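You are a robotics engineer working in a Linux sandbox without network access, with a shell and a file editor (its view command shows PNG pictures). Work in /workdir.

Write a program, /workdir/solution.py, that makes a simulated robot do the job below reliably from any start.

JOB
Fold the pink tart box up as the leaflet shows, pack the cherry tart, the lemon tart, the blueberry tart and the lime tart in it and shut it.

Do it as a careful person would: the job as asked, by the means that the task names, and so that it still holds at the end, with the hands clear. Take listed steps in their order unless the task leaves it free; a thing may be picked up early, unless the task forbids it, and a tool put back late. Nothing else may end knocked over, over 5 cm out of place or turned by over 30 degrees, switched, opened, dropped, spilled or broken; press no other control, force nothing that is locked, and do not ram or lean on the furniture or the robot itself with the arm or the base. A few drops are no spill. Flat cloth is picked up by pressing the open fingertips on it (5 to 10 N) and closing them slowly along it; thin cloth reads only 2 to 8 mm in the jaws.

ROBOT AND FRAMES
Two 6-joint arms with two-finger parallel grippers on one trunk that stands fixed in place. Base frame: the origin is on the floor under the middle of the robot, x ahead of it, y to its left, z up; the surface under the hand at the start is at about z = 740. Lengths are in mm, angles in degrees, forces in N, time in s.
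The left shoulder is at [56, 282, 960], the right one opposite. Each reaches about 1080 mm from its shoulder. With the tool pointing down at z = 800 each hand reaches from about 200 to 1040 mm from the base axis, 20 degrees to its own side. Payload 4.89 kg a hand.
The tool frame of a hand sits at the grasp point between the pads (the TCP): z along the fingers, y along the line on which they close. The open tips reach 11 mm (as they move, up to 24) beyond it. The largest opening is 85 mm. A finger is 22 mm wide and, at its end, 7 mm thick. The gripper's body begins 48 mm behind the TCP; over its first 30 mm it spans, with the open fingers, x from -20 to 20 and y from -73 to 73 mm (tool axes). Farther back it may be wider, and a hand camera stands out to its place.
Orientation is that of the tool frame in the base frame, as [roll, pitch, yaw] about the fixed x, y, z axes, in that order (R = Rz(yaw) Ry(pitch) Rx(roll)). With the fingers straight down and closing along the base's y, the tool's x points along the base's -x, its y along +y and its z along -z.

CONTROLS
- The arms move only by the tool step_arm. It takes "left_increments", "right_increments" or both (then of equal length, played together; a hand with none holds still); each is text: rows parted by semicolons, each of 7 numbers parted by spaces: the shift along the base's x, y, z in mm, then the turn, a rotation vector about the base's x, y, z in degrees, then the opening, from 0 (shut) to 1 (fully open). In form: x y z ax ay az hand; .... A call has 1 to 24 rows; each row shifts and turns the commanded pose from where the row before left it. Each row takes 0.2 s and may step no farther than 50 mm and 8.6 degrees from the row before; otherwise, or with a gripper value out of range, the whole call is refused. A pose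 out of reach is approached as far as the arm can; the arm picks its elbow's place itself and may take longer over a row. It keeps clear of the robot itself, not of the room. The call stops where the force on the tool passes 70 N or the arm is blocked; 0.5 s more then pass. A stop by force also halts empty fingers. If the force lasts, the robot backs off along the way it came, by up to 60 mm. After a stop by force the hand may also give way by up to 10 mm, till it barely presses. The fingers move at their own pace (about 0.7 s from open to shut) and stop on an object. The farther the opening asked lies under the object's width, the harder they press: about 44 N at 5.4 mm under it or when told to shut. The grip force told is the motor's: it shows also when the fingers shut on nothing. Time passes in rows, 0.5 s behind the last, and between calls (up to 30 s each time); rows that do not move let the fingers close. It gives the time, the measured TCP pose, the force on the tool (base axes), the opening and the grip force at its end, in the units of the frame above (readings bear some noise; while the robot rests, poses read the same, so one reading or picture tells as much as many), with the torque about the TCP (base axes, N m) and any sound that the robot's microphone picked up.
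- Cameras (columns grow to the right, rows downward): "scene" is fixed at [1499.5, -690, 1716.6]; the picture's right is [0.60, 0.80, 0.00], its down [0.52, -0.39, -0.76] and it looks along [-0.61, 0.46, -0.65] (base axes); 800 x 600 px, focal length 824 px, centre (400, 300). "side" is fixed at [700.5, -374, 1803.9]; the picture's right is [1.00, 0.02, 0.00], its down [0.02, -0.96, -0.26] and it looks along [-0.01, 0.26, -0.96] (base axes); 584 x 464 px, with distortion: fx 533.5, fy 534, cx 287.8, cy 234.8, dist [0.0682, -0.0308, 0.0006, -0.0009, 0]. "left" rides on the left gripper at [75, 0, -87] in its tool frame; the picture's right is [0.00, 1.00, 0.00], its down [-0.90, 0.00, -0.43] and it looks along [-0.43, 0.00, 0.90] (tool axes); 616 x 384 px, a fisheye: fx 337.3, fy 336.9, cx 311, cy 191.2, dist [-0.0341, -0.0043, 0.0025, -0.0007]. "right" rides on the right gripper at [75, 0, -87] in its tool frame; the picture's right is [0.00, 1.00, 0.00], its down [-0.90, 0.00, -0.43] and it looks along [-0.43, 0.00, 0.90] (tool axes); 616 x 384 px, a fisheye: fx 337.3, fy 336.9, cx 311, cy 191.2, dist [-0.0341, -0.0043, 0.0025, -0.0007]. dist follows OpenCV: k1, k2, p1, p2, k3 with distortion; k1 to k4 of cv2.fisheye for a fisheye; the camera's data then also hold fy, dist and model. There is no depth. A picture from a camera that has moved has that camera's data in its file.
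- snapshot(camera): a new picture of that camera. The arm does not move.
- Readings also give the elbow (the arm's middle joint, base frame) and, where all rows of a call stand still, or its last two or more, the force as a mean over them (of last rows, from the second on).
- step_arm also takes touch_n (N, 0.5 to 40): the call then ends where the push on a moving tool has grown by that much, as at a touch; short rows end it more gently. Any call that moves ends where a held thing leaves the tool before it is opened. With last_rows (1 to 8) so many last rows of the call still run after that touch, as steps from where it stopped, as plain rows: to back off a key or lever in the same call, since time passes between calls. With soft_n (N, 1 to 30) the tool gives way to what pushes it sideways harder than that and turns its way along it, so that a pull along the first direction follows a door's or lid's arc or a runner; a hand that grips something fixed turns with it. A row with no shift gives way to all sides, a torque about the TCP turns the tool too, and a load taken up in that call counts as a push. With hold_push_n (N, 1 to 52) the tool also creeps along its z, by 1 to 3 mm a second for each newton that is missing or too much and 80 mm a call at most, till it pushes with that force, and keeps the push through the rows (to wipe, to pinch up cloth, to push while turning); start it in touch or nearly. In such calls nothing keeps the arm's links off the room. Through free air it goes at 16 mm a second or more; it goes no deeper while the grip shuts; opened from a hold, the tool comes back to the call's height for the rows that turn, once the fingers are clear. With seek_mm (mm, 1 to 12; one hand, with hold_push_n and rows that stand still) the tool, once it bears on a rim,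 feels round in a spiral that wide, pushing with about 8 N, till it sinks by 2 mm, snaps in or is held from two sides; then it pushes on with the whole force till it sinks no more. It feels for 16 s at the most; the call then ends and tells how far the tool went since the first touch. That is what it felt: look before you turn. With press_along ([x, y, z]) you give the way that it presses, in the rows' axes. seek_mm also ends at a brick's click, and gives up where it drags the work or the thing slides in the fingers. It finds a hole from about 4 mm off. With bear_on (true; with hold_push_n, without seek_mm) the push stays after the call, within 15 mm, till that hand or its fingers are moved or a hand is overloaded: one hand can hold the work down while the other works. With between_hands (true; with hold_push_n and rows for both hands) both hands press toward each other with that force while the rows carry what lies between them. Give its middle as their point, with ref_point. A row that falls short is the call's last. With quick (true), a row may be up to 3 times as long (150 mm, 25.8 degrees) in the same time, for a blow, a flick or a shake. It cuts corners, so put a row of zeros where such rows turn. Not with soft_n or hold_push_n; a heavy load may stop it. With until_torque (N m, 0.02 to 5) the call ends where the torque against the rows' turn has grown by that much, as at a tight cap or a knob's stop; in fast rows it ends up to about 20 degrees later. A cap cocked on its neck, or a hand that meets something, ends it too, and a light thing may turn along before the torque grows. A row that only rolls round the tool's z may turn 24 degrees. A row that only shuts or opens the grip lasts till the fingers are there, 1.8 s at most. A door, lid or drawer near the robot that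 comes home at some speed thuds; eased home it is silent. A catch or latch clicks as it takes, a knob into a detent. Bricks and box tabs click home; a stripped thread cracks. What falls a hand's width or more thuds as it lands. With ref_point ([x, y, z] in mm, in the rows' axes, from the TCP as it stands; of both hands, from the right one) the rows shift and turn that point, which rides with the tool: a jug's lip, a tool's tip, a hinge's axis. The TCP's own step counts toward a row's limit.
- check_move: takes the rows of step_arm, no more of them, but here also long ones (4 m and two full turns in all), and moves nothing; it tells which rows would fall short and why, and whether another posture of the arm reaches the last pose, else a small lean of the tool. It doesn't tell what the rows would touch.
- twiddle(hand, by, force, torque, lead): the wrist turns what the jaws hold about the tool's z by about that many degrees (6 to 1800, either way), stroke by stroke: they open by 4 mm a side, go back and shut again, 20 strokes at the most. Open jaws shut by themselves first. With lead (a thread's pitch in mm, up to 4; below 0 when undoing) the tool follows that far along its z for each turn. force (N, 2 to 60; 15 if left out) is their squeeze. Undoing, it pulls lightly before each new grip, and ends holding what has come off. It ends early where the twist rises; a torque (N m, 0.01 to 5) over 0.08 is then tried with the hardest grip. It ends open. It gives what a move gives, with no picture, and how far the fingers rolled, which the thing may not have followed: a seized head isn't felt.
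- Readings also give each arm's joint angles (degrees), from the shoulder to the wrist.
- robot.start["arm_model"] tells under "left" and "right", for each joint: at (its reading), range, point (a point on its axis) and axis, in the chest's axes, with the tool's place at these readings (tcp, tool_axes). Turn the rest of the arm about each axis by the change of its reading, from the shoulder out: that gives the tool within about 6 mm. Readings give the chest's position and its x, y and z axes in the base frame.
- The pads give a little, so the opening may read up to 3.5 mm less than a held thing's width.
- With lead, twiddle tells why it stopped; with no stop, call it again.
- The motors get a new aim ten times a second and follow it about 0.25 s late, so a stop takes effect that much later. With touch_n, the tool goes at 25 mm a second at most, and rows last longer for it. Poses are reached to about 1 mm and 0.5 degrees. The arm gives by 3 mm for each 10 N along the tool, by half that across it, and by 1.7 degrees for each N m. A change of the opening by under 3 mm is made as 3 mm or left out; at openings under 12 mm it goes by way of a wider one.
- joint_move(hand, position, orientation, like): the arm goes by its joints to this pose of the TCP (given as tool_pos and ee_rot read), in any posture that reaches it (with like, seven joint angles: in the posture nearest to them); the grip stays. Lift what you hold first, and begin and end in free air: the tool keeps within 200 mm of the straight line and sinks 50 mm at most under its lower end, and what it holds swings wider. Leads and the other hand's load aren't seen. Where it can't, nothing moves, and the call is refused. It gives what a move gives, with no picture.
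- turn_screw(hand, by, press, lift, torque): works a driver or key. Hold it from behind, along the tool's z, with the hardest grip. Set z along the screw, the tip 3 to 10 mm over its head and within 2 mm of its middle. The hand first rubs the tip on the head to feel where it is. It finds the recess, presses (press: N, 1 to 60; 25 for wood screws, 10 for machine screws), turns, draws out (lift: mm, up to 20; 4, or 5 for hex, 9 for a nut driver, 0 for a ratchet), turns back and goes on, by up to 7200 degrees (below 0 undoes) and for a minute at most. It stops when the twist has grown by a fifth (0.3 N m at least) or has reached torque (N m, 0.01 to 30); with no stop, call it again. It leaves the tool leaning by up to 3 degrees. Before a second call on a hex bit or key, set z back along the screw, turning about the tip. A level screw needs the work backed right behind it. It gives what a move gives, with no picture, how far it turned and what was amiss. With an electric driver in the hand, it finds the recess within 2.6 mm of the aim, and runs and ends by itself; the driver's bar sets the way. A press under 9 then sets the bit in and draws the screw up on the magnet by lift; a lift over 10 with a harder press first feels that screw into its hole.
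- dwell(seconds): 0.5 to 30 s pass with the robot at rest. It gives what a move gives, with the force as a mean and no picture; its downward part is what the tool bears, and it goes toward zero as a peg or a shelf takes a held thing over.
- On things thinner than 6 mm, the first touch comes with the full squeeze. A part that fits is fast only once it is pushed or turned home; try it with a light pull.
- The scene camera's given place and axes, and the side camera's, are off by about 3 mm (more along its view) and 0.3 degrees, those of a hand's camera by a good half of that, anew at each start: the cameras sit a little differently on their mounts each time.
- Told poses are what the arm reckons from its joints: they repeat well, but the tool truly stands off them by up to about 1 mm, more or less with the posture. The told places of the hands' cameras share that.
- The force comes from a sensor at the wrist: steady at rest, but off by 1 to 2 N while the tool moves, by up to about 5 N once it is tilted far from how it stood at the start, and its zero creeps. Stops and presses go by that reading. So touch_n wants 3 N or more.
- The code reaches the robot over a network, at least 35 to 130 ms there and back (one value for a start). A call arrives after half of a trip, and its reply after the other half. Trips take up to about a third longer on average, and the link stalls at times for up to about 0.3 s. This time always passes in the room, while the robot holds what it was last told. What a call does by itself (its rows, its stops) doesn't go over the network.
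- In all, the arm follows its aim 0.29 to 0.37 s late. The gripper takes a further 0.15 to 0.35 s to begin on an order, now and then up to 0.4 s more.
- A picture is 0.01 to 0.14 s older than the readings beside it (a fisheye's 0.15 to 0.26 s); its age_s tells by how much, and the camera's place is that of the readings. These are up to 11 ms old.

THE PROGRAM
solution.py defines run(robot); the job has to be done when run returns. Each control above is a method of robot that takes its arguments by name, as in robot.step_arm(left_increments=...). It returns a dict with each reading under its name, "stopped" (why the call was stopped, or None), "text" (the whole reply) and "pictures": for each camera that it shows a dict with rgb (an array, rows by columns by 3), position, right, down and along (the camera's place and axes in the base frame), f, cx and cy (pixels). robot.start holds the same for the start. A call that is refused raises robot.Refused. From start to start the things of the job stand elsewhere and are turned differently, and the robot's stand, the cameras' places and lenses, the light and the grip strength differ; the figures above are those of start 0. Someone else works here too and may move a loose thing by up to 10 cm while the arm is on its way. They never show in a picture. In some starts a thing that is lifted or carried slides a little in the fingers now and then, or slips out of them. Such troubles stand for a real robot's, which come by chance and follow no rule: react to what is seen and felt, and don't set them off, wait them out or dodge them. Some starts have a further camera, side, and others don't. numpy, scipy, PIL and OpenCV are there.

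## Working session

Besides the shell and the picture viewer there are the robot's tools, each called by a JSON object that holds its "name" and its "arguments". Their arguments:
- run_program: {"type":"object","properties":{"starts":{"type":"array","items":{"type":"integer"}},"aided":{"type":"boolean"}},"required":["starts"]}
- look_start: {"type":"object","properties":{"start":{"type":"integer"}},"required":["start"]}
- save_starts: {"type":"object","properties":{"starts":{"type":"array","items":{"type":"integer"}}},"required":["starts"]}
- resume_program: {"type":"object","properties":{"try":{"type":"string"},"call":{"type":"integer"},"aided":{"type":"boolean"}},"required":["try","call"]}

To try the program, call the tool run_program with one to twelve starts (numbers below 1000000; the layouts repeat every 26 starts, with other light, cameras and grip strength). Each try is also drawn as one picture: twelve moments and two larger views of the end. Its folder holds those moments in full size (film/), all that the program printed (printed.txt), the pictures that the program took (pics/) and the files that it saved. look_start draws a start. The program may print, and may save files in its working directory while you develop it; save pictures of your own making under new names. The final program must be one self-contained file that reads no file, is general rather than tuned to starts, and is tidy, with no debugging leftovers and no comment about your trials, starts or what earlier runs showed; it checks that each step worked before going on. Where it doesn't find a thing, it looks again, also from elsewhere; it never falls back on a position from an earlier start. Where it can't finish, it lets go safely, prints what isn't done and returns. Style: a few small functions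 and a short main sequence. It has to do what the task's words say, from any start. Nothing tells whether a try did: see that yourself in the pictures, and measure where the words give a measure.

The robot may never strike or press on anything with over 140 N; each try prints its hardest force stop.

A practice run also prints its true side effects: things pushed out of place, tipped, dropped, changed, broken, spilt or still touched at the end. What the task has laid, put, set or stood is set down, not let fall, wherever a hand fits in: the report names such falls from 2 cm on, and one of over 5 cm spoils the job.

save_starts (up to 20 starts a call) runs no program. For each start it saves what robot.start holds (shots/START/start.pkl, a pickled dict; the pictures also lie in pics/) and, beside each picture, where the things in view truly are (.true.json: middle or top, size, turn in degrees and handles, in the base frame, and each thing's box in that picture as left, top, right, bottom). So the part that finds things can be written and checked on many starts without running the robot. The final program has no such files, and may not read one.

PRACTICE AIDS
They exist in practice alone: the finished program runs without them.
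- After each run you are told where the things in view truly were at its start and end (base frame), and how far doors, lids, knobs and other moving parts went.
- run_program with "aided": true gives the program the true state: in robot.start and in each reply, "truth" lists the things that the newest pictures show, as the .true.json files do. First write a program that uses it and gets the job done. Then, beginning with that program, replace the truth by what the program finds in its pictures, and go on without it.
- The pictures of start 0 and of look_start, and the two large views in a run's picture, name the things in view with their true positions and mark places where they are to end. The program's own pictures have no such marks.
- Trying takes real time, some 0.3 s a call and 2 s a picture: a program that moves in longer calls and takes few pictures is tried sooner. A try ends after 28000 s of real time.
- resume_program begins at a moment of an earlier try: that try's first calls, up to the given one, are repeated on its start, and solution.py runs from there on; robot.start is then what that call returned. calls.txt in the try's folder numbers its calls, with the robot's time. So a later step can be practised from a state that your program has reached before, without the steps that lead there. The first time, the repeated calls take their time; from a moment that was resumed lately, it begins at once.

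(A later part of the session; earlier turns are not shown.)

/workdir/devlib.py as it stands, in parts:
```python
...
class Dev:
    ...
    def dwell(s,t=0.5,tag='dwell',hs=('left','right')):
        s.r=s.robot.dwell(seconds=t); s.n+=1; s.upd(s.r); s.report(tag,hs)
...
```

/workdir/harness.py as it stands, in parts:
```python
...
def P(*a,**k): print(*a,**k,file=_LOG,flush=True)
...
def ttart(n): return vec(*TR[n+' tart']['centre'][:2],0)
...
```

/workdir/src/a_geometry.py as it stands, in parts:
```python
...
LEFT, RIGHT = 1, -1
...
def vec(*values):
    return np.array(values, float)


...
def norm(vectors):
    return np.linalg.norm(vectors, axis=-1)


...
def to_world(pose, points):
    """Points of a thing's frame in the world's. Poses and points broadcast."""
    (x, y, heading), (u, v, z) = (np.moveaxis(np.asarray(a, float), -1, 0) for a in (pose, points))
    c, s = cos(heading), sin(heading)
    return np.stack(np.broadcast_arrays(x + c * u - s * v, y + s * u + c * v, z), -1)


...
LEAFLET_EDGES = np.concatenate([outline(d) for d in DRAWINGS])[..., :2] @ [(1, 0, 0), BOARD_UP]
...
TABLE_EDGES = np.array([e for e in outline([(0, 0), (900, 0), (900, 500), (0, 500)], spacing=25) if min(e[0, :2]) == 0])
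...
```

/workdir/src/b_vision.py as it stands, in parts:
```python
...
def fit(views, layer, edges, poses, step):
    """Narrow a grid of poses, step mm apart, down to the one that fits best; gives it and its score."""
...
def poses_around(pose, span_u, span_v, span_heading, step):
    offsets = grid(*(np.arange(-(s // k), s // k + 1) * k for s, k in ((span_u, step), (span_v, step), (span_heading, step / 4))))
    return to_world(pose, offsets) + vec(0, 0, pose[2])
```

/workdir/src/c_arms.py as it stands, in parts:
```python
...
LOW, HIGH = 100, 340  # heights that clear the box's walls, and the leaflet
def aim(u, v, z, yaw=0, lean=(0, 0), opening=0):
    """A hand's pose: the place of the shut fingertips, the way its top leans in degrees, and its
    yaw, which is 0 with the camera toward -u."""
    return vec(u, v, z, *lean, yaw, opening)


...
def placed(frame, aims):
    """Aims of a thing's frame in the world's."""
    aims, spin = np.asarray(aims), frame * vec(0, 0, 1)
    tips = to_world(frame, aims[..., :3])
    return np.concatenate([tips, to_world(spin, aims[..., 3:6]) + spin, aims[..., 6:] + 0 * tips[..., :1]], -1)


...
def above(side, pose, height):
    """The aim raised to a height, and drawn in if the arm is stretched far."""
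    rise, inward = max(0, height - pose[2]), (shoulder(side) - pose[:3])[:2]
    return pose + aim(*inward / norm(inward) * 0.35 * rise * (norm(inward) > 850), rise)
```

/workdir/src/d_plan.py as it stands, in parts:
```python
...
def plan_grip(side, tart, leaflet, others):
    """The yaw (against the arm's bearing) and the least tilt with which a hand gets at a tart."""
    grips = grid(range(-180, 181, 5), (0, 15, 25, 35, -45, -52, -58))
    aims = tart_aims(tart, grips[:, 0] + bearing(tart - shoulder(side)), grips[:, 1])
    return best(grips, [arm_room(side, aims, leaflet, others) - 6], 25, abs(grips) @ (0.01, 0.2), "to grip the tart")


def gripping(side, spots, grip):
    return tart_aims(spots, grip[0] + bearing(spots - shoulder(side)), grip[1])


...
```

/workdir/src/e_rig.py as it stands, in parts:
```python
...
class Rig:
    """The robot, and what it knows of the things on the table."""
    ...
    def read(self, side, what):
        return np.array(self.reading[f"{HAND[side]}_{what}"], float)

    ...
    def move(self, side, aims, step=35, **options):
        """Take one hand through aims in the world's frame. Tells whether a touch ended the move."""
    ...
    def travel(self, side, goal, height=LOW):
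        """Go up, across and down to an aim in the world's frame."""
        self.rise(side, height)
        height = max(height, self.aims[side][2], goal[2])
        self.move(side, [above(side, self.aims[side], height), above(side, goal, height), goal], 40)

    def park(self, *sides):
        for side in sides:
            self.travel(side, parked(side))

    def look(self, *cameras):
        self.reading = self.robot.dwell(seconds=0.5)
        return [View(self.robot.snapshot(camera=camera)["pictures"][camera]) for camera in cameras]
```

```bash
cd /workdir && ./L | grep -v " mv " | cut -c1-220
```

```text
/workdir/runs/047_start1
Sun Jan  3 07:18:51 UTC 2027
[ 2.0025e+02 -2.4125e+02  1.8750e-01] 0.28723627 [686.38597902 166.62747077  -2.75      ] 0.05425391
cherry [0. 0.] [314. 158.   0.]
49 | close 2.2s w50.8/0.0 z0STOP | lift 1.4s w46.8/1.6 z24 | carry 2.4s w46.8/1.3 z24 | down 1.3s w46.8/2.0 z0 | open 2.2s w72.8/0.1 z0 | [-1.  0.  0.]
47 | close 1.6s w47.5/1.4 z0 | lift 1.3s w47.2/1.6 z25 | carry 2.4s w47.2/1.6 z24 | down 1.4s w47.2/1.5 z1 | open 1.8s w72.0/0.1 z0 | [-1.  0.  0.]
45 | close 1.6s w46.0/2.7 z0 | lift 1.4s w46.0/2.2 z24 | carry 2.4s w46.0/2.0 z24 | down 1.3s w46.0/3.0 z0 | open 2.0s w72.8/0.0 z0 | [0. 0. 0.]
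47 | close 1.6s w47.5/1.9 z0 | lift 1.3s w47.2/1.2 z25 | carry 2.4s w47.2/2.1 z24 | down 1.4s w47.2/1.2 z1 | open 1.7s w72.0/0.0 z0 | [-1. -1.  0.]
49 | close 1.4s w49.5/0.8 z0 | lift 1.4s w49.5/0.9 z25 | carry 2.3s w49.5/0.8 z25 | down 1.4s w49.5/1.3 z0 | open 2.0s w72.5/0.0 z0 | [-1. -1.  0.]
lemon [0. 0.] [271. -53.   0.]
49 | close 1.5s w47.5/2.9 z0 | lift 1.4s w47.2/3.0 z24 | carry 2.4s w47.2/1.8 z24 | down 1.4s w47.2/2.8 z1 | open 1.7s w72.0/0.0 z0 | [0. 0. 0.]
47 | close 1.4s w48.0/3.1 z0 | lift 1.3s w48.0/1.8 z24 | carry 2.4s w48.0/2.2 z24 | down 1.4s w48.0/2.3 z0 | open 1.8s w72.5/0.1 z0 | [0. 0. 0.]
45 | close 1.6s w44.5/6.0 z0 | lift 1.4s w44.5/4.9 z23 | carry 2.4s w44.5/4.9 z24 | down 1.4s w44.5/5.4 z0 | open 2.3s w72.8/0.1 z0 | [-1.  0.  0.]
47 | close 1.8s w46.0/3.8 z0 | lift 1.4s w46.0/3.4 z24 | carry 2.3s w46.0/3.6 z24 | down 1.4s w46.0/3.7 z0 | open 1.8s w72.5/0.1 z0 | [-1.  0.  0.]
49 | close 1.5s w48.0/2.8 z0 | lift 1.4s w48.0/1.3 z24 | carry 2.4s w48.0/1.9 z24 | down 1.4s w48.0/2.0 z0 | open 1.9s w72.8/0.0 z0 | [-1.  0.  0.]
blueberry [-170.  -52.] [968. 156.   0.]
49 | close 1.4s w49.2/1.5 z1 | lift 1.3s w49.2/1.3 z25 | carry 2.4s w49.2/0.9 z25 | down 1.4s w49.2/1.1 z1 | open 1.8s w72.0/0.2 z0 | [-1.  1.  0.]
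47 | close 1.6s w47.5/1.9 z0 | lift 1.4s w47.5/1.9 z24 | carry 2.4s w47.5/2.5 z25 | down 1.4s w47.5/2.1 z1 | open 1.9s w72.5/0.0 z0 | [0. 1. 0.]
45 | close 2.2s w45.2/4.1 z0 | lift 1.3s w45.2/3.6 z24 | carry 2.4s w45.2/3.7 z24 | down 1.4s w44.8/4.4 z1 | open 1.8s w71.5/0.1 z0 | [1. 3. 0.]
47 | close 1.4s w47.5/2.6 z0 | lift 1.4s w47.5/2.2 z24 | carry 2.4s w47.5/2.0 z24 | down 1.3s w47.5/2.3 z0 | open 2.0s w72.5/0.1 z0 | [2. 3. 0.]
49 | close 1.4s w48.5/1.4 z0 | lift 1.3s w48.5/1.6 z24 | carry 2.4s w48.5/1.7 z25 | down 1.5s w48.5/1.7 z1 | open 1.8s w72.5/0.1 z0 | [3. 4. 0.]
lime [ 0. 35.] [1049. -115.    0.]
49 | close 1.7s w50.0/0.6 z1STOP | lift 1.4s w49.5/0.4 z26 | carry 2.4s w49.5/0.6 z26 | down 1.4s w49.5/0.5 z1 | open 1.9s w72.8/0.0 z0 | [1. 2. 0.]
47 | close 2.0s w47.2/1.1 z1STOP | lift 1.4s w47.2/1.1 z25 | carry 2.4s w47.2/1.0 z26 | down 1.4s w47.2/0.9 z1 | open 1.9s w72.0/0.0 z0 | [1. 2. 0.]
45 | close 1.4s w45.5/1.8 z0 | lift 1.4s w45.5/1.2 z24 | carry 2.3s w45.5/1.5 z25 | down 1.6s w45.5/1.1 z0 | open 1.7s w72.5/0.0 z0 | [2. 2. 0.]
47 | close 1.6s w46.5/1.3 z0 | lift 1.3s w46.5/0.9 z24 | carry 2.4s w46.5/0.9 z25 | down 1.4s w46.5/1.3 z1 | open 1.8s w72.0/0.0 z0 | [2. 2. 0.]
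49 | close 1.6s w49.5/1.1 z0 | lift 1.4s w49.2/0.7 z24 | carry 2.3s w49.2/0.6 z25 | down 1.4s w49.2/1.0 z1 | open 1.8s w72.5/0.0 z0 | [2. 2. 0.]
calls 145
```

```bash
cd /workdir && ls runs/047_start1 runs/047_start1/film; cat runs/047_start1/printed.txt | tail -5 | cut -c1-400; grep " mv " runs/047_start1/log.txt | cut -c1-150; cat runs/042_start13/log.txt | cut -c1-160 | head -40
```

```text
runs/047_start1:
calls.txt
film
film.png
log.txt
pics
pics.pkl
printed.txt
solution.py

runs/047_start1/film:
00_0s.png
01_13s.png
02_34s.png
03_52s.png
04_69s.png
05_87s.png
06_111s.png
07_134s.png
08_159s.png
09_188s.png
10_233s.png
11_261s.png
11 mv r[314.5 158.6 2.4] w51/0.0 F[1 1 0] stopped in row 1 (right hand): the held thing left the tool; the commanded pose is now the measured one
115 mv r[1049.4 -115.0 6.6] w50/0.6 F[-0 2 -2] stopped in row 1 (right hand): the held thing left the tool; the commanded pose is now the measured one
121 mv r[1048.8 -115.3 6.8] w47/1.1 F[-1 2 -2] stopped in row 1 (right hand): the held thing left the tool; the commanded pose is now the measured one
{'name': 'cherry tart', 'centre': [318.0, -133.0, 750.0], 'size': [55.0, 55.0, 21.0], 'yaw': -30.0, 'tilt': 0, 'foot_top_z': [740.0, 761.0]}
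188 down r[-205.5 -18.5 8.0] w70/0 F[-0 -1 1] | 0 0 1 -95 0 
189 dwell r[-205.6 -18.5 8.0] w70/0 F[-0 -1 1] | 0 0 1 -95 0 
58 57.5 0.0 [-0.3, -0.9, 1.1]
54.5 54.8 0.3 [-0.3, -1.0, 1.0]
51 51.7 1.6 [-0.4, -1.0, 2.5]
193 up r[-205.9 -18.7 39.6] w52/2 F[-0 -1 -1] | 0 0 1 -95 0 
194 dwell r[-205.9 -18.7 39.4] w52/1 F[-0 -1 -1] | 0 0 1 -95 0 
[-0.22, -0.86, 0.99] [-0.28, -1.04, -0.49]
{'name': 'cherry tart', 'centre': [318.0, -133.0, 786.0], 'size': [55.0, 55.0, 21.0], 'yaw': -30.0, 'tilt': 0, 'foot_top_z': [776.0, 797.0]}
196 down r[-205.9 -18.5 153.8] w70/0 F[0 -2 0] | 0 0 1 -95 0 
{'name': 'lemon tart', 'centre': [339.0, 32.0, 750.0], 'size': [55.0, 55.0, 21.0], 'yaw': -57.0, 'tilt': 0, 'foot_top_z': [740.0, 761.0]}
200 down l[-199.6 146.5 8.5] w71/0 F[-0 0 1] | 0 0 1 -95 0 
201 dwell l[-199.6 146.5 8.5] w71/0 F[0 -0 1] | 0 0 1 -95 0 
56 56.7 0.2 [0.1, 0.1, 0.7]
52.5 53.1 0.8 [0.0, 0.2, 1.1]
204  l[-199.7 146.6 4.9] w59/0 F[0 1 1] | 0 0 1 -95 0  stopped in row 5 (left hand): the held thing left the tool; the commanded pose is now the measured one
49 58.8 0.2 [0.1, 0.5, 0.5]
45 47.2 3.9 [-0.5, 0.7, 4.1]
0 34.9 18.5 [-1.2, 1.5, 8.7]
207 up l[-199.5 147.2 36.0] w29/20 F[-0 1 -1] | 0 0 1 -95 0 
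208 dwell l[-199.5 147.1 35.6] w26/19 F[0 1 0] | 0 0 1 -95 0 
[0.04, -0.04, 0.71] [-0.04, 0.72, -0.2]
{'name': 'lemon tart', 'centre': [339.0, 32.0, 783.0], 'size': [55.0, 55.0, 21.0], 'yaw': -56.0, 'tilt': 0, 'foot_top_z': [772.0, 793.0]}
210 down l[-200.1 147.3 153.8] w70/0 F[0 1 0] | 0 0 1 -95 0 
{'name': 'cherry tart', 'centre': [318.0, -133.0, 750.0], 'size': [55.0, 55.0, 21.0], 'yaw': -30.0, 'tilt': 0, 'foot_top_z': [740.0, 761.0]} {'name': 'lemon tar
```

View /workdir/runs/047_start1/film.png

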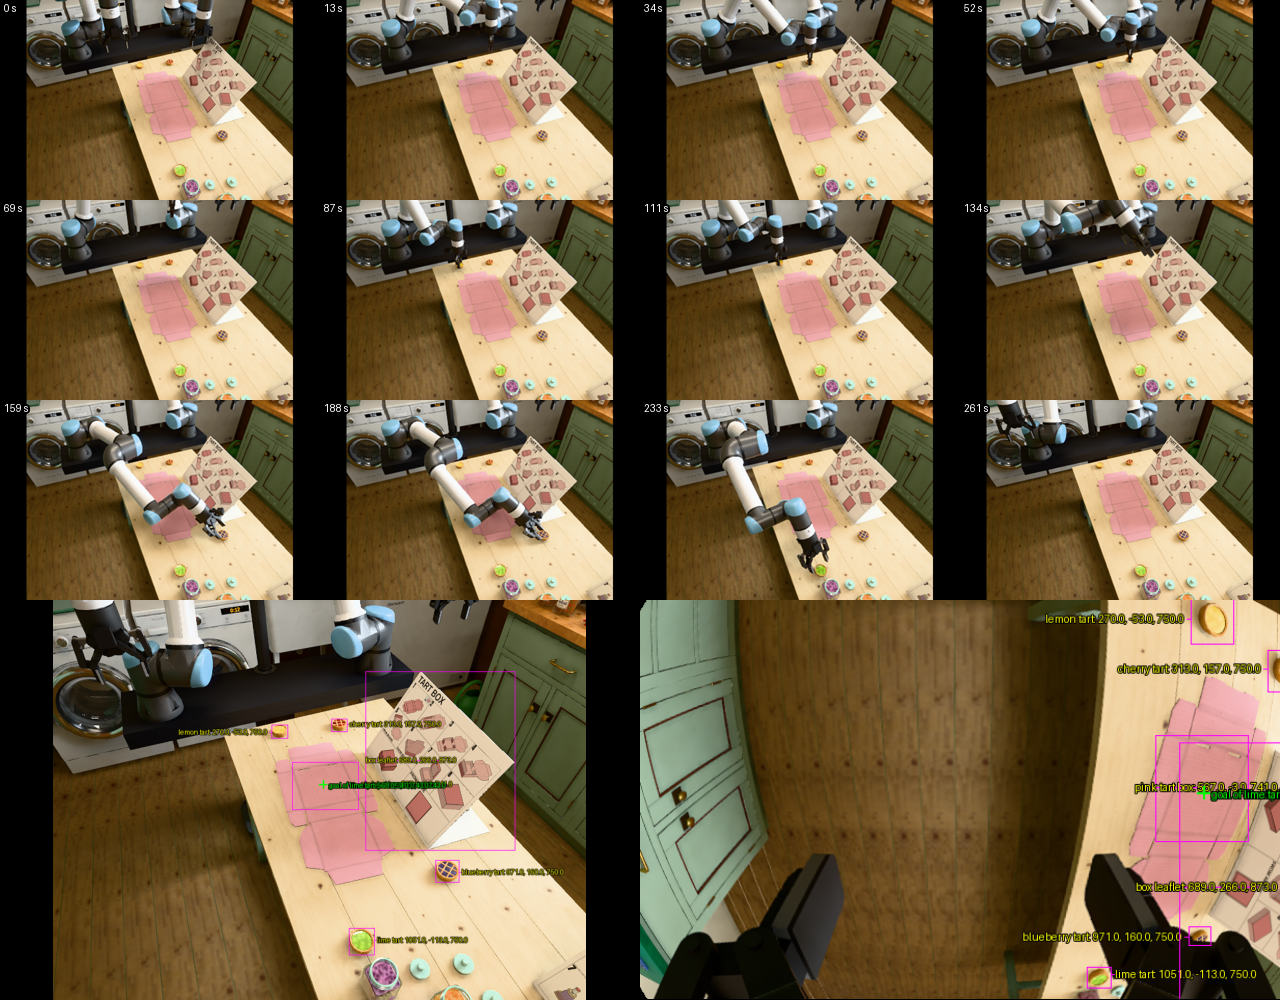

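```bash
cd /workdir && echo "def run(robot): robot.dwell(seconds=1)" > solution.py; sed -n 113,132p runs/047_start1/calls.txt | tr '\n' ';'
```

```text
113 202.2 s snapshot;114 204.2 s step_arm;115 205.9 s step_arm;116 207.3 s step_arm;117 209.7 s step_arm;118 211.1 s step_arm;119 213.0 s step_arm;120 214.4 s step_arm;121 216.4 s step_arm;122 217.8 s step_arm;123 220.2 s step_arm;124 221.6 s step_arm;125 223.5 s step_arm;126 224.9 s step_arm;127 226.3 s step_arm;128 227.7 s step_arm;129 230.0 s step_arm;130 231.6 s step_arm;131 233.3 s step_arm;132 234.7 s step_arm;
```

{"name": "resume_program", "arguments": {"try": "047_start1", "call": 126}}

```text
start 1: the program ran to its end; ended at 227 s after 1 calls; force stops 0; side effects: tart lime broken; picture: runs/048_start1/film.png
truly, at the start (base frame, mm): pink tart box middle [567.0, -3.0, 741.0], turned -97.0 degrees; cherry tart middle [314.0, 158.0, 750.0], turned 75.0 degrees; pink tart box inside top [568.0, -4.0, 743.0], turned -97.0 degrees; lemon tart middle [271.0, -53.0, 750.0], turned 168.0 degrees; blueberry tart middle [968.0, 156.0, 750.0], turned -60.0 degrees; lime tart middle [1049.0, -115.0, 750.0], turned -170.0 degrees; box leaflet middle [695.0, 262.0, 873.0], turned -4.0 degrees; pink tart box left front ear middle [469.0, 117.0, 741.0], turned to -0.0 degrees (shut 90.0, open 0.0); pink tart box left side middle [580.0, 103.0, 741.0], turned to -0.0 degrees (shut 90.0, open 0.0); pink tart box front wall middle [455.0, 11.0, 741.0], turned to -0.0 degrees (shut 90.0, open 0.0); pink tart box wall top middle [427.0, 15.0, 741.0], turned to -0.0 degrees (shut 90.0, open 0.0); pink tart box right side middle [553.0, -110.0, 741.0], turned to -0.0 degrees (shut 90.0, open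 0.0); pink tart box left back ear middle [691.0, 89.0, 741.0], turned to 0.0 degrees (shut 90.0, open 0.0); pink tart box inner wall middle [399.0, 18.0, 741.0], turned to -0.0 degrees (shut 90.0, open 0.0); pink tart box right front ear middle [442.0, -95.0, 741.0], turned to -0.0 degrees (shut 90.0, open 0.0); pink tart box right back ear middle [664.0, -124.0, 741.0], turned to 0.0 degrees (shut 90.0, open 0.0)
truly, at the end (base frame, mm): pink tart box middle [567.0, -3.0, 741.0], turned -97.0 degrees; cherry tart middle [313.0, 157.0, 750.0], turned 76.0 degrees; pink tart box inside top [568.0, -4.0, 743.0], turned -97.0 degrees; lemon tart middle [270.0, -53.0, 750.0], turned 167.0 degrees; blueberry tart middle [971.0, 160.0, 750.0], turned -59.0 degrees; lime tart middle [1050.0, -113.0, 750.0], turned -173.0 degrees; pickled cabbage jar middle [1145.0, -120.0, 789.0], turned 0.0 degrees; glass pickle weight middle [1145.0, -25.0, 752.0], turned 0.0 degrees; pink tart box lid flap middle [886.0, -44.0, 741.0], turned to 0.0 degrees (shut 90.0, open 0.0); pickled cucumber jar middle [1240.0, -125.0, 789.0], turned 0.0 degrees; pickled carrot jar middle [1235.0, -25.0, 789.0], turned 0.0 degrees; glass pickle weight middle [1170.0, 65.0, 752.0], turned 0.0 degrees; pink tart box right lid wing middle [775.0, -128.0, 741.0], turned to 0.0 degrees (shut 90.0, open 0.0); pink tart box lid middle [784.0, -31.0, 741.0], turned to 0.0 degrees (shut 90.0, open 0.0); glass pickle weight middle [1250.0, 75.0, 752.0], turned 0.0 degrees; pink tart box left lid wing middle [800.0, 64.0, 741.0], turned to 0.0 degrees (shut 90.0, open 0.0)
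truly, parts that move: pink tart box left front ear turns from 90 (shut) to 0 (open) degrees: -0 at the start, -0 to -0 on the way, -0 at the end; pink tart box left side turns from 90 (shut) to 0 (open) degrees: -0 at the start, -0 to -0 on the way, -0 at the end; pink tart box front wall turns from 90 (shut) to 0 (open) degrees: -0 at the start, -0 to -0 on the way, -0 at the end; pink tart box wall top turns from 90 (shut) to 0 (open) degrees: -0 at the start, -0 to -0 on the way, -0 at the end; pink tart box right side turns from 90 (shut) to 0 (open) degrees: -0 at the start, -0 to -0 on the way, -0 at the end; pink tart box left back ear turns from 90 (shut) to 0 (open) degrees: 0 at the start, 0 to 0 on the way, 0 at the end; pink tart box inner wall turns from 90 (shut) to 0 (open) degrees: -0 at the start, -0 to -0 on the way, -0 at the end; pink tart box right front ear turns from 90 (shut) to 0 (open) degrees: -0 at the start, -0 to -0 on the way, -0 at the end
```

```bash
cd /workdir && cat > exp.py <<'E'
def dev(robot):
    rig=Rig(robot); VERB[0]=0; a=rig.aims[RIGHT]; n='lime'
    def mv(tag,*a):
        t=rig.reading['t']; s=''
        try: rig.move(RIGHT,*a)
        except Failed as e: s='STOP'
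        t=rig.reading['t']-t; f=[robot.dwell(seconds=0.5)['right_finger_force'] for i in range(3)]
        P(f"{tag} {t:.1f}s w{rig.read(-1,'gripper_width'):.1f}/{rig.read(-1,'finger_force'):.1f} {f} z{TR[n+' tart']['centre'][2]-750:.0f}{s}",rig.read(-1,'contact_force'),TR[n+' tart']['size'])
    W=lambda w,z=0:np.append(a[:6],w)+aim(0,0,z)
    for w in (64,58,55,52): mv(w,[W(w)])
    mv('up',[W(52,25)],10); mv('down',[W(52)],10); mv(49,[W(49)]); mv('up',[W(49,25)],10); mv('down',[W(49)],10); mv('open',[W(72),W(72,25)])
E
./B exp.py
```

```text
(no output)
```

{"name": "resume_program", "arguments": {"try": "047_start1", "call": 114, "aided": true}}

```text
start 1: the program ran to its end; ended at 251 s after 40 calls; force stops 0; side effects: none; picture: runs/049_start1/film.png
truly, at the start (base frame, mm): pink tart box middle [567.0, -3.0, 741.0], turned -97.0 degrees; cherry tart middle [314.0, 158.0, 750.0], turned 75.0 degrees; pink tart box inside top [568.0, -4.0, 743.0], turned -97.0 degrees; lemon tart middle [271.0, -53.0, 750.0], turned 168.0 degrees; blueberry tart middle [968.0, 156.0, 750.0], turned -60.0 degrees; lime tart middle [1049.0, -115.0, 750.0], turned -170.0 degrees; box leaflet middle [695.0, 262.0, 873.0], turned -4.0 degrees; pink tart box left front ear middle [469.0, 117.0, 741.0], turned to -0.0 degrees (shut 90.0, open 0.0); pink tart box left side middle [580.0, 103.0, 741.0], turned to -0.0 degrees (shut 90.0, open 0.0); pink tart box front wall middle [455.0, 11.0, 741.0], turned to -0.0 degrees (shut 90.0, open 0.0); pink tart box wall top middle [427.0, 15.0, 741.0], turned to -0.0 degrees (shut 90.0, open 0.0); pink tart box right side middle [553.0, -110.0, 741.0], turned to -0.0 degrees (shut 90.0, open 0.0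); pink tart box left back ear middle [691.0, 89.0, 741.0], turned to 0.0 degrees (shut 90.0, open 0.0); pink tart box inner wall middle [399.0, 18.0, 741.0], turned to -0.0 degrees (shut 90.0, open 0.0); pink tart box right front ear middle [442.0, -95.0, 741.0], turned to -0.0 degrees (shut 90.0, open 0.0); pink tart box right back ear middle [664.0, -124.0, 741.0], turned to 0.0 degrees (shut 90.0, open 0.0)
truly, at the end (base frame, mm): pink tart box middle [567.0, -3.0, 741.0], turned -97.0 degrees; cherry tart middle [313.0, 157.0, 750.0], turned 76.0 degrees; pink tart box inside top [568.0, -4.0, 743.0], turned -97.0 degrees; lemon tart middle [270.0, -53.0, 750.0], turned 167.0 degrees; blueberry tart middle [971.0, 160.0, 750.0], turned -59.0 degrees; lime tart middle [1050.0, -113.0, 750.0], turned -171.0 degrees; pickled cabbage jar middle [1145.0, -120.0, 789.0], turned 0.0 degrees; glass pickle weight middle [1145.0, -25.0, 752.0], turned 0.0 degrees; pink tart box lid flap middle [886.0, -44.0, 741.0], turned to 0.0 degrees (shut 90.0, open 0.0); pickled cucumber jar middle [1240.0, -125.0, 789.0], turned 0.0 degrees; pickled carrot jar middle [1235.0, -25.0, 789.0], turned 0.0 degrees; glass pickle weight middle [1170.0, 65.0, 752.0], turned 0.0 degrees; pink tart box right lid wing middle [775.0, -128.0, 741.0], turned to 0.0 degrees (shut 90.0, open 0.0); pink tart box lid middle [784.0, -31.0, 741.0], turned to 0.0 degrees (shut 90.0, open 0.0); glass pickle weight middle [1250.0, 75.0, 752.0], turned 0.0 degrees; pink tart box left lid wing middle [800.0, 64.0, 741.0], turned to 0.0 degrees (shut 90.0, open 0.0)
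truly, parts that move: pink tart box left front ear turns from 90 (shut) to 0 (open) degrees: -0 at the start, -0 to -0 on the way, -0 at the end; pink tart box left side turns from 90 (shut) to 0 (open) degrees: -0 at the start, -0 to -0 on the way, -0 at the end; pink tart box front wall turns from 90 (shut) to 0 (open) degrees: -0 at the start, -0 to -0 on the way, -0 at the end; pink tart box wall top turns from 90 (shut) to 0 (open) degrees: -0 at the start, -0 to -0 on the way, -0 at the end; pink tart box right side turns from 90 (shut) to 0 (open) degrees: -0 at the start, -0 to -0 on the way, -0 at the end; pink tart box left back ear turns from 90 (shut) to 0 (open) degrees: 0 at the start, 0 to 0 on the way, 0 at the end; pink tart box inner wall turns from 90 (shut) to 0 (open) degrees: -0 at the start, -0 to -0 on the way, -0 at the end; pink tart box right front ear turns from 90 (shut) to 0 (open) degrees: -0 at the start, -0 to -0 on the way, -0 at the end
```

```bash
cd /workdir && ./L | cut -c1-220
```

```text
/workdir/runs/049_start1
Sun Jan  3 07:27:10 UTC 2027
64 1.1s w64.5/0.1 [0.0, 0.0, 0.0] z0 [-0.3  2.2 -1.3] [55.0, 55.0, 21.0]
58 4.5s w58.5/0.0 [0.1, 0.1, 0.0] z0 [-0.3  2.1 -1.4] [55.0, 55.0, 21.0]
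55 4.9s w55.2/0.1 [0.0, 0.1, 0.0] z0 [-0.3  2.3 -1.5] [55.0, 55.0, 21.0]
52 4.8s w51.5/0.9 [1.4, 1.0, 1.2] z0 [-0.4  2.4 -0.6] [55.0, 55.0, 21.0]
up 4.6s w51.2/0.7 [0.9, 0.5, 1.2] z25 [-0.7  2.  -2.6] [55.0, 55.0, 21.0]
down 4.6s w51.2/1.1 [0.1, 0.8, 1.2] z1 [ 0.9  1.9 -0.8] [55.0, 55.0, 21.0]
49 4.6s w48.8/2.0 [2.1, 1.8, 2.0] z0 [ 0.5  2.4 -0.7] [55.0, 55.0, 21.0]
up 4.7s w48.8/2.0 [1.3, 2.4, 2.1] z25 [ 0.3  2.4 -1.3] [55.0, 55.0, 21.0]
down 4.6s w48.8/2.2 [1.7, 1.9, 1.6] z0 [ 0.2  2.  -2. ] [55.0, 55.0, 21.0]
open 4.8s w72.8/0.0 [0.1, 0.2, 0.2] z0 [ 0.6  1.8 -1.3] [55.0, 55.0, 21.0]
calls 40
```

```bash
cd /workdir
cat > exp.py <<'E'
def dev(robot):
    rig=Rig(robot); rig.park(LEFT,RIGHT); V=rig.look('scene','left','right')
    tb,ts=fit(V,'bright',TABLE_EDGES,poses_around(vec(300,-200,0),260,400,64,24),24)
    for u in (150,600):
        rig.travel(RIGHT,placed(tb,aim(u,200,HIGH,0,(15,0),85))); V+=rig.look('right')
    l,ls=fit(V,'pink',LEAFLET_EDGES,poses_around(to_world(tb,[450,400,tb[2]]),320,130,24,16),16); P(tb,ts,l,ls)
    T={n:ttart(n) for n in('cherry','lemon','blueberry','lime')}; VERB[0]=0
    def mv(tag,*a):
        s=''
        try: rig.move(RIGHT,*a)
        except Failed as e: s='STOP'
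        out.append(f"{tag} w{rig.read(-1,'gripper_width'):.1f}/{rig.read(-1,'finger_force'):.1f} z{TR[n+' tart']['centre'][2]-750:.0f}{s}")
    for n in T:
        try: g=plan_grip(RIGHT,T[n],l,[T[k] for k in T if k!=n])
        except Failed: P('no grip',n); continue
        a=gripping(RIGHT,T[n],g)
        rig.travel(RIGHT,above(RIGHT,a,120),200); rig.look('right')
        if norm(ttart(n)-T[n])>3: P('MOVED',n,ttart(n)-T[n]); continue
        out=[]; W=lambda w,z=0:np.append(a[:6],w)+aim(0,0,z)
        rig.move(RIGHT,[W(72,25),a,a],25)
        for w in (59,55,51): mv('',[W(w)])
        mv('lift',[W(51,25),W(51,25)+aim(-100*(T[n][0]>600),-30,0),W(51,25)],25); mv('down',[W(51)],10)
        mv('open',[a,W(72,25)],15); P(n,g,*out,ttart(n)-T[n],sep='|')
    rig.park(RIGHT)
E
./B exp.py
```

```text
(no output)
```

{"name": "run_program", "arguments": {"starts": [46,49,40,32,47], "aided": true}}

```text
start 46: the program ran to its end; ended at 16 s after 10 calls; force stops 0; side effects: none; picture: runs/050_start46/film.png
truly, at the start (base frame, mm): pink tart box middle [600.0, -69.0, 741.0], turned -87.0 degrees; cherry tart middle [274.0, -63.0, 750.0], turned 162.0 degrees; pink tart box inside top [601.0, -69.0, 743.0], turned -87.0 degrees; lemon tart middle [286.0, 41.0, 750.0], turned -37.0 degrees; blueberry tart middle [1062.0, -113.0, 750.0], turned -150.0 degrees; lime tart middle [1041.0, 41.0, 750.0], turned -86.0 degrees; pink tart box right side middle [606.0, -176.0, 741.0], turned to -0.0 degrees (shut 90.0, open 0.0); pink tart box right back ear middle [718.0, -170.0, 741.0], turned to 0.0 degrees (shut 90.0, open 0.0); box leaflet middle [554.0, 231.0, 873.0], turned -6.0 degrees; pink tart box right front ear middle [494.0, -183.0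, 741.0], turned to -0.0 degrees (shut 90.0, open 0.0); pink tart box right lid wing middle [828.0, -153.0, 741.0], turned to 0.0 degrees (shut 90.0, open 0.0); pink tart box back wall middle [712.0, -63.0, 741.0], turned to -0.0 degrees (shut 90.0, open 0.0); pink tart box front wall middle [488.0, -76.0, 741.0], turned to -0.0 degrees (shut 90.0, open 0.0); pink tart box lid middle [819.0, -57.0, 741.0], turned to 0.0 degrees (shut 90.0, open 0.0); pink tart box wall top middle [459.0, -77.0, 741.0], turned to -0.0 degrees (shut 90.0, open 0.0); pink tart box left side middle [594.0, 38.0, 741.0], turned to -0.0 degrees (shut 90.0, open 0.0)
truly, at the end (base frame, mm): pink tart box middle [600.0, -69.0, 741.0], turned -87.0 degrees; cherry tart middle [274.0, -63.0, 750.0], turned 162.0 degrees; pink tart box inside top [601.0, -69.0, 743.0], turned -87.0 degrees; lemon tart middle [286.0, 41.0, 750.0], turned -37.0 degrees; blueberry tart middle [1062.0, -113.0, 750.0], turned -150.0 degrees; lime tart middle [1041.0, 41.0, 750.0], turned -86.0 degrees; pink tart box back wall middle [712.0, -63.0, 741.0], turned to -0.0 degrees (shut 90.0, open 0.0); pink tart box left back ear middle [705.0, 44.0, 741.0], turned to 0.0 degrees (shut 90.0, open 0.0); pink tart box lid middle [819.0, -57.0, 741.0], turned to 0.0 degrees (shut 90.0, open 0.0); pink tart box left lid wing middle [816.0, 40.0, 741.0], turned to 0.0 degrees (shut 90.0, open 0.0); pink tart box right back ear middle [718.0, -170.0, 741.0], turned to 0.0 degrees (shut 90.0, open 0.0); box leaflet middle [554.0, 231.0, 873.0], turned -6.0 degrees; pink tart box right lid wing middle [828.0, -153.0, 741.0], turned to 0.0 degrees (shut 90.0, open 0.0); pink tart box left side middle [594.0, 38.0, 741.0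], turned to -0.0 degrees (shut 90.0, open 0.0); pink tart box right side middle [606.0, -176.0, 741.0], turned to -0.0 degrees (shut 90.0, open 0.0); pink tart box lid flap middle [921.0, -51.0, 741.0], turned to 0.0 degrees (shut 90.0, open 0.0)
truly, parts that move: pink tart box right side turns from 90 (shut) to 0 (open) degrees: -0 at the start, -0 to -0 on the way, -0 at the end; pink tart box right back ear turns from 90 (shut) to 0 (open) degrees: 0 at the start, 0 to 0 on the way, 0 at the end; pink tart box right front ear turns from 90 (shut) to 0 (open) degrees: -0 at the start, -0 to -0 on the way, -0 at the end; pink tart box right lid wing turns from 90 (shut) to 0 (open) degrees: 0 at the start, 0 to 0 on the way, 0 at the end; pink tart box back wall turns from 90 (shut) to 0 (open) degrees: -0 at the start, -0 to -0 on the way, -0 at the end; pink tart box front wall turns from 90 (shut) to 0 (open) degrees: -0 at the start, -0 to -0 on the way, -0 at the end; pink tart box lid turns from 90 (shut) to 0 (open) degrees: 0 at the start, 0 to 0 on the way, 0 at the end; pink tart box wall top turns from 90 (shut) to 0 (open) degrees: -0 at the start, -0 to -0 on the way, -0 at the end

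start 49: the program ran to its end; ended at 15 s after 10 calls; force stops 0; side effects: none; picture: runs/050_start49/film.png
truly, at the start (base frame, mm): pink tart box middle [632.0, -36.0, 741.0], turned -83.0 degrees; cherry tart middle [339.0, -24.0, 750.0], turned -106.0 degrees; pink tart box inside top [634.0, -36.0, 743.0], turned -83.0 degrees; lemon tart middle [390.0, 102.0, 750.0], turned 46.0 degrees; blueberry tart middle [1038.0, -113.0, 750.0], turned -86.0 degrees; lime tart middle [1039.0, 38.0, 750.0], turned 141.0 degrees; box leaflet middle [613.0, 294.0, 873.0], turned -4.0 degrees; pink tart box left back ear middle [730.0, 83.0, 741.0], turned to 0.0 degrees (shut 90.0, open 0.0); pink tart box left side middle [619.0, 70.0, 741.0], turned to -0.0 degrees (shut 90.0, open 0.0); pink tart box left lid wing middle [841.0, 87.0, 741.0], turned to 0.0 degrees (shut 90.0, open 0.0); pink tart box right side middle [645.0, -143.0, 741.0], turned to -0.0 degrees (shut 90.0, open 0.0); pink tart box right front ear middle [534.0, -156.0, 741.0], turned to -0.0 degrees (shut 90.0, open 0.0); pink tart box left front ear middle [508.0, 56.0, 741.0], turned to -0.0 degrees (shut 90.0, open 0.0); pink tart box back wall middle [744.0, -23.0, 741.0], turned to -0.0 degrees (shut 90.0, open 0.0); pink tart box right back ear middle [756.0, -129.0, 741.0], turned to 0.0 degrees (shut 90.0, open 0.0); pink tart box lid middle [850.0, -10.0, 741.0], turned to 0.0 degrees (shut 90.0, open 0.0)
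truly, at the end (base frame, mm): pink tart box middle [632.0, -36.0, 741.0], turned -83.0 degrees; cherry tart middle [339.0, -24.0, 750.0], turned -106.0 degrees; pink tart box inside top [634.0, -36.0, 743.0], turned -83.0 degrees; lemon tart middle [390.0, 102.0, 750.0], turned 46.0 degrees; blueberry tart middle [1038.0, -113.0, 750.0], turned -86.0 degrees; lime tart middle [1039.0, 38.0, 750.0], turned 141.0 degrees; pink tart box back wall middle [744.0, -23.0, 741.0], turned to -0.0 degrees (shut 90.0, open 0.0); pink tart box left back ear middle [730.0, 83.0, 741.0], turned to 0.0 degrees (shut 90.0, open 0.0); pink tart box left side middle [619.0, 70.0, 741.0], turned to -0.0 degrees (shut 90.0, open 0.0); box leaflet middle [613.0, 294.0, 873.0], turned -4.0 degrees; pink tart box right back ear middle [756.0, -129.0, 741.0], turned to 0.0 degrees (shut 90.0, open 0.0); pink tart box lid middle [850.0, -10.0, 741.0], turned to 0.0 degrees (shut 90.0, open 0.0); pink tart box right side middle [645.0, -143.0, 741.0], turned to -0.0 degrees (shut 90.0, open 0.0); pink tart box left lid wing middle [841.0, 87.0, 741.0], turned to 0.0 degrees (shut 90.0, open 0.0); pink tart box front wall middle [521.0, -50.0, 741.0], turned to -0.0 degrees (shut 90.0, open 0.0); pink tart box left front ear middle [508.0, 56.0, 741.0], turned to -0.0 degrees (shut 90.0, open 0.0)
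truly, parts that move: pink tart box left back ear turns from 90 (shut) to 0 (open) degrees: 0 at the start, 0 to 0 on the way, 0 at the end; pink tart box left side turns from 90 (shut) to 0 (open) degrees: -0 at the start, -0 to -0 on the way, -0 at the end; pink tart box left lid wing turns from 90 (shut) to 0 (open) degrees: 0 at the start, 0 to 0 on the way, 0 at the end; pink tart box right side turns from 90 (shut) to 0 (open) degrees: -0 at the start, -0 to -0 on the way, -0 at the end; pink tart box right front ear turns from 90 (shut) to 0 (open) degrees: -0 at the start, -0 to -0 on the way, -0 at the end; pink tart box left front ear turns from 90 (shut) to 0 (open) degrees: -0 at the start, -0 to -0 on the way, -0 at the end; pink tart box back wall turns from 90 (shut) to 0 (open) degrees: -0 at the start, -0 to -0 on the way, -0 at the end; pink tart box right back ear turns from 90 (shut) to 0 (open) degrees: 0 at the start, 0 to 0 on the way, 0 at the end

start 40: the program ran to its end; ended at 97 s after 57 calls; force stops 0; side effects: none; picture: runs/050_start40/film.png
truly, at the start (base frame, mm): pink tart box middle [621.0, -379.0, 741.0], turned -119.0 degrees; cherry tart middle [425.0, -181.0, 750.0], turned 132.0 degrees; pink tart box inside top [623.0, -379.0, 743.0], turned -119.0 degrees; lemon tart middle [465.0, -91.0, 750.0], turned -161.0 degrees; blueberry tart middle [844.0, -709.0, 750.0], turned -158.0 degrees; lime tart middle [1046.0, -553.0, 750.0], turned 105.0 degrees; box leaflet middle [797.0, -64.0, 873.0], turned -40.0 degrees; pink tart box right side middle [570.0, -473.0, 741.0], turned to -0.0 degrees (shut 90.0, open 0.0); pink tart box right back ear middle [668.0, -526.0, 741.0], turned to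 0.0 degrees (shut 90.0, open 0.0); pink tart box left front ear middle [573.0, -231.0, 741.0], turned to -0.0 degrees (shut 90.0, open 0.0); pink tart box right front ear middle [471.0, -419.0, 741.0], turned to -0.0 degrees (shut 90.0, open 0.0); pink tart box right lid wing middle [770.0, -570.0, 741.0], turned to 0.0 degrees (shut 90.0, open 0.0); pink tart box left side middle [672.0, -284.0, 741.0], turned to -0.0 degrees (shut 90.0, open 0.0); pink tart box inner wall middle [472.0, -298.0, 741.0], turned to -0.0 degrees (shut 90.0, open 0.0); pink tart box back wall middle [720.0, -432.0, 741.0], turned to -0.0 degrees (shut 90.0, open 0.0); pink tart box wall top middle [497.0, -311.0, 741.0], turned to -0.0 degrees (shut 90.0, open 0.0)
truly, at the end (base frame, mm): pink tart box middle [621.0, -379.0, 741.0], turned -119.0 degrees; cherry tart middle [425.0, -181.0, 750.0], turned 132.0 degrees; pink tart box inside top [623.0, -379.0, 743.0], turned -119.0 degrees; lemon tart middle [465.0, -91.0, 750.0], turned -161.0 degrees; blueberry tart middle [843.0, -708.0, 750.0], turned -158.0 degrees; lime tart middle [1046.0, -553.0, 750.0], turned 105.0 degrees; pink tart box right front ear middle [471.0, -419.0, 741.0], turned to -0.0 degrees (shut 90.0, open 0.0); pink tart box right side middle [570.0, -473.0, 741.0], turned to -0.0 degrees (shut 90.0, open 0.0); pink tart box wall top middle [497.0, -311.0, 741.0], turned to -0.0 degrees (shut 90.0, open 0.0); pink tart box front wall middle [522.0, -325.0, 741.0], turned to -0.0 degrees (shut 90.0, open 0.0); pink tart box inner wall middle [472.0, -298.0, 741.0], turned to -0.0 degrees (shut 90.0, open 0.0)
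truly, parts that move: pink tart box right side turns from 90 (shut) to 0 (open) degrees: -0 at the start, -0 to -0 on the way, -0 at the end; pink tart box right back ear turns from 90 (shut) to 0 (open) degrees: 0 at the start, 0 to 0 on the way, 0 at the end; pink tart box left front ear turns from 90 (shut) to 0 (open) degrees: -0 at the start, -0 to -0 on the way, -0 at the end; pink tart box right front ear turns from 90 (shut) to 0 (open) degrees: -0 at the start, -0 to -0 on the way, -0 at the end; pink tart box right lid wing turns from 90 (shut) to 0 (open) degrees: 0 at the start, 0 to 0 on the way, 0 at the end; pink tart box left side turns from 90 (shut) to 0 (open) degrees: -0 at the start, -0 to -0 on the way, -0 at the end; pink tart box inner wall turns from 90 (shut) to 0 (open) degrees: -0 at the start, -0 to -0 on the way, -0 at the end; pink tart box back wall turns from 90 (shut) to 0 (open) degrees: -0 at the start, -0 to -0 on the way, -0 at the end

start 32: the program ran to its end; ended at 15 s after 10 calls; force stops 0; side effects: none; picture: runs/050_start32/film.png
truly, at the start (base frame, mm): pink tart box middle [586.0, -33.0, 741.0], turned -117.0 degrees; cherry tart middle [281.0, -49.0, 750.0], turned 22.0 degrees; pink tart box inside top [588.0, -34.0, 743.0], turned -117.0 degrees; lemon tart middle [292.0, 71.0, 750.0], turned 115.0 degrees; blueberry tart middle [1065.0, -126.0, 750.0], turned -10.0 degrees; lime tart middle [859.0, 52.0, 750.0], turned 89.0 degrees; box leaflet middle [771.0, 243.0, 873.0], turned 2.0 degrees; pink tart box left front ear middle [535.0, 114.0, 741.0], turned to -0.0 degrees (shut 90.0, open 0.0); pink tart box left side middle [636.0, 62.0, 741.0], turned to -0.0 degrees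 (shut 90.0, open 0.0); pink tart box left back ear middle [735.0, 11.0, 741.0], turned to 0.0 degrees (shut 90.0, open 0.0); pink tart box right back ear middle [637.0, -179.0, 741.0], turned to 0.0 degrees (shut 90.0, open 0.0); pink tart box front wall middle [487.0, 18.0, 741.0], turned to -0.0 degrees (shut 90.0, open 0.0); pink tart box wall top middle [461.0, 32.0, 741.0], turned to -0.0 degrees (shut 90.0, open 0.0); pink tart box inner wall middle [436.0, 45.0, 741.0], turned to -0.0 degrees (shut 90.0, open 0.0); pink tart box right lid wing middle [740.0, -221.0, 741.0], turned to 0.0 degrees (shut 90.0, open 0.0); pink tart box right side middle [537.0, -128.0, 741.0], turned to -0.0 degrees (shut 90.0, open 0.0)
truly, at the end (base frame, mm): pink tart box middle [586.0, -33.0, 741.0], turned -117.0 degrees; cherry tart middle [281.0, -49.0, 750.0], turned 22.0 degrees; pink tart box inside top [588.0, -34.0, 743.0], turned -117.0 degrees; lemon tart middle [292.0, 71.0, 750.0], turned 115.0 degrees; blueberry tart middle [1065.0, -126.0, 750.0], turned -10.0 degrees; lime tart middle [859.0, 52.0, 750.0], turned 89.0 degrees; pink tart box left back ear middle [735.0, 11.0, 741.0], turned to 0.0 degrees (shut 90.0, open 0.0); pink tart box back wall middle [686.0, -84.0, 741.0], turned to -0.0 degrees (shut 90.0, open 0.0); pink tart box left lid wing middle [829.0, -49.0, 741.0], turned to 0.0 degrees (shut 90.0, open 0.0); pink tart box lid middle [781.0, -134.0, 741.0], turned to 0.0 degrees (shut 90.0, open 0.0); pink tart box left side middle [636.0, 62.0, 741.0], turned to -0.0 degrees (shut 90.0, open 0.0); box leaflet middle [771.0, 243.0, 873.0], turned 2.0 degrees; pink tart box right back ear middle [637.0, -179.0, 741.0], turned to 0.0 degrees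 (shut 90.0, open 0.0); pink tart box right lid wing middle [740.0, -221.0, 741.0], turned to 0.0 degrees (shut 90.0, open 0.0); pink tart box lid flap middle [872.0, -180.0, 741.0], turned to 0.0 degrees (shut 90.0, open 0.0); pink tart box right side middle [537.0, -128.0, 741.0], turned to -0.0 degrees (shut 90.0, open 0.0)
truly, parts that move: pink tart box left front ear turns from 90 (shut) to 0 (open) degrees: -0 at the start, -0 to -0 on the way, -0 at the end; pink tart box left side turns from 90 (shut) to 0 (open) degrees: -0 at the start, -0 to -0 on the way, -0 at the end; pink tart box left back ear turns from 90 (shut) to 0 (open) degrees: 0 at the start, 0 to 0 on the way, 0 at the end; pink tart box right back ear turns from 90 (shut) to 0 (open) degrees: 0 at the start, 0 to 0 on the way, 0 at the end; pink tart box front wall turns from 90 (shut) to 0 (open) degrees: -0 at the start, -0 to -0 on the way, -0 at the end; pink tart box wall top turns from 90 (shut) to 0 (open) degrees: -0 at the start, -0 to -0 on the way, -0 at the end; pink tart box inner wall turns from 90 (shut) to 0 (open) degrees: -0 at the start, -0 to -0 on the way, -0 at the end; pink tart box right lid wing turns from 90 (shut) to 0 (open) degrees: 0 at the start, 0 to 0 on the way, 0 at the end

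start 47: the program ran to its end; ended at 16 s after 10 calls; force stops 0; side effects: none; picture: runs/050_start47/film.png
truly, at the start (base frame, mm): pink tart box middle [614.0, -87.0, 741.0], turned -96.0 degrees; cherry tart middle [359.0, -105.0, 750.0], turned -140.0 degrees; pink tart box inside top [616.0, -87.0, 743.0], turned -96.0 degrees; lemon tart middle [407.0, 86.0, 750.0], turned 51.0 degrees; blueberry tart middle [878.0, 65.0, 750.0], turned -146.0 degrees; lime tart middle [1018.0, 72.0, 750.0], turned -70.0 degrees; box leaflet middle [691.0, 239.0, 873.0], turned -7.0 degrees; pink tart box right back ear middle [714.0, -205.0, 741.0], turned to 0.0 degrees (shut 90.0, open 0.0); pink tart box right side middle [603.0, -194.0, 741.0], turned to -0.0 degrees (shut 90.0, open 0.0); pink tart box right lid wing middle [826.0, -206.0, 741.0], turned to 0.0 degrees (shut 90.0, open 0.0); pink tart box left side middle [625.0, 20.0, 741.0], turned to -0.0 degrees (shut 90.0, open 0.0); pink tart box left back ear middle [736.0, 8.0, 741.0], turned to 0.0 degrees (shut 90.0, open 0.0); pink tart box back wall middle [726.0, -99.0, 741.0], turned to -0.0 degrees (shut 90.0, open 0.0); pink tart box right front ear middle [491.0, -182.0, 741.0], turned to -0.0 degrees (shut 90.0, open 0.0); pink tart box lid middle [832.0, -110.0, 741.0], turned to 0.0 degrees (shut 90.0, open 0.0); pink tart box left front ear middle [513.0, 31.0, 741.0], turned to -0.0 degrees (shut 90.0, open 0.0)
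truly, at the end (base frame, mm): pink tart box middle [614.0, -87.0, 741.0], turned -96.0 degrees; cherry tart middle [359.0, -105.0, 750.0], turned -140.0 degrees; pink tart box inside top [616.0, -87.0, 743.0], turned -96.0 degrees; lemon tart middle [407.0, 86.0, 750.0], turned 51.0 degrees; blueberry tart middle [878.0, 65.0, 750.0], turned -146.0 degrees; lime tart middle [1018.0, 72.0, 750.0], turned -70.0 degrees; pink tart box back wall middle [726.0, -99.0, 741.0], turned to -0.0 degrees (shut 90.0, open 0.0); pink tart box left back ear middle [736.0, 8.0, 741.0], turned to 0.0 degrees (shut 90.0, open 0.0); pink tart box left lid wing middle [846.0, -14.0, 741.0], turned to 0.0 degrees (shut 90.0, open 0.0); pink tart box lid middle [832.0, -110.0, 741.0], turned to 0.0 degrees (shut 90.0, open 0.0); pink tart box left side middle [625.0, 20.0, 741.0], turned to -0.0 degrees (shut 90.0, open 0.0); pink tart box right back ear middle [714.0, -205.0, 741.0], turned to 0.0 degrees (shut 90.0, open 0.0); box leaflet middle [691.0, 239.0, 873.0], turned -7.0 degrees; pink tart box right lid wing middle [826.0, -206.0, 741.0], turned to 0.0 degrees (shut 90.0, open 0.0); pink tart box right side middle [603.0, -194.0, 741.0], turned to -0.0 degrees (shut 90.0, open 0.0); pink tart box lid flap middle [934.0, -120.0, 741.0], turned to 0.0 degrees (shut 90.0, open 0.0)
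truly, parts that move: pink tart box right back ear turns from 90 (shut) to 0 (open) degrees: 0 at the start, 0 to 0 on the way, 0 at the end; pink tart box right side turns from 90 (shut) to 0 (open) degrees: -0 at the start, -0 to -0 on the way, -0 at the end; pink tart box right lid wing turns from 90 (shut) to 0 (open) degrees: 0 at the start, 0 to 0 on the way, 0 at the end; pink tart box left side turns from 90 (shut) to 0 (open) degrees: -0 at the start, -0 to -0 on the way, -0 at the end; pink tart box left back ear turns from 90 (shut) to 0 (open) degrees: 0 at the start, 0 to 0 on the way, 0 at the end; pink tart box back wall turns from 90 (shut) to 0 (open) degrees: -0 at the start, -0 to -0 on the way, -0 at the end; pink tart box right front ear turns from 90 (shut) to 0 (open) degrees: -0 at the start, -0 to -0 on the way, -0 at the end; pink tart box lid turns from 90 (shut) to 0 (open) degrees: 0 at the start, 0 to 0 on the way, 0 at the end
```

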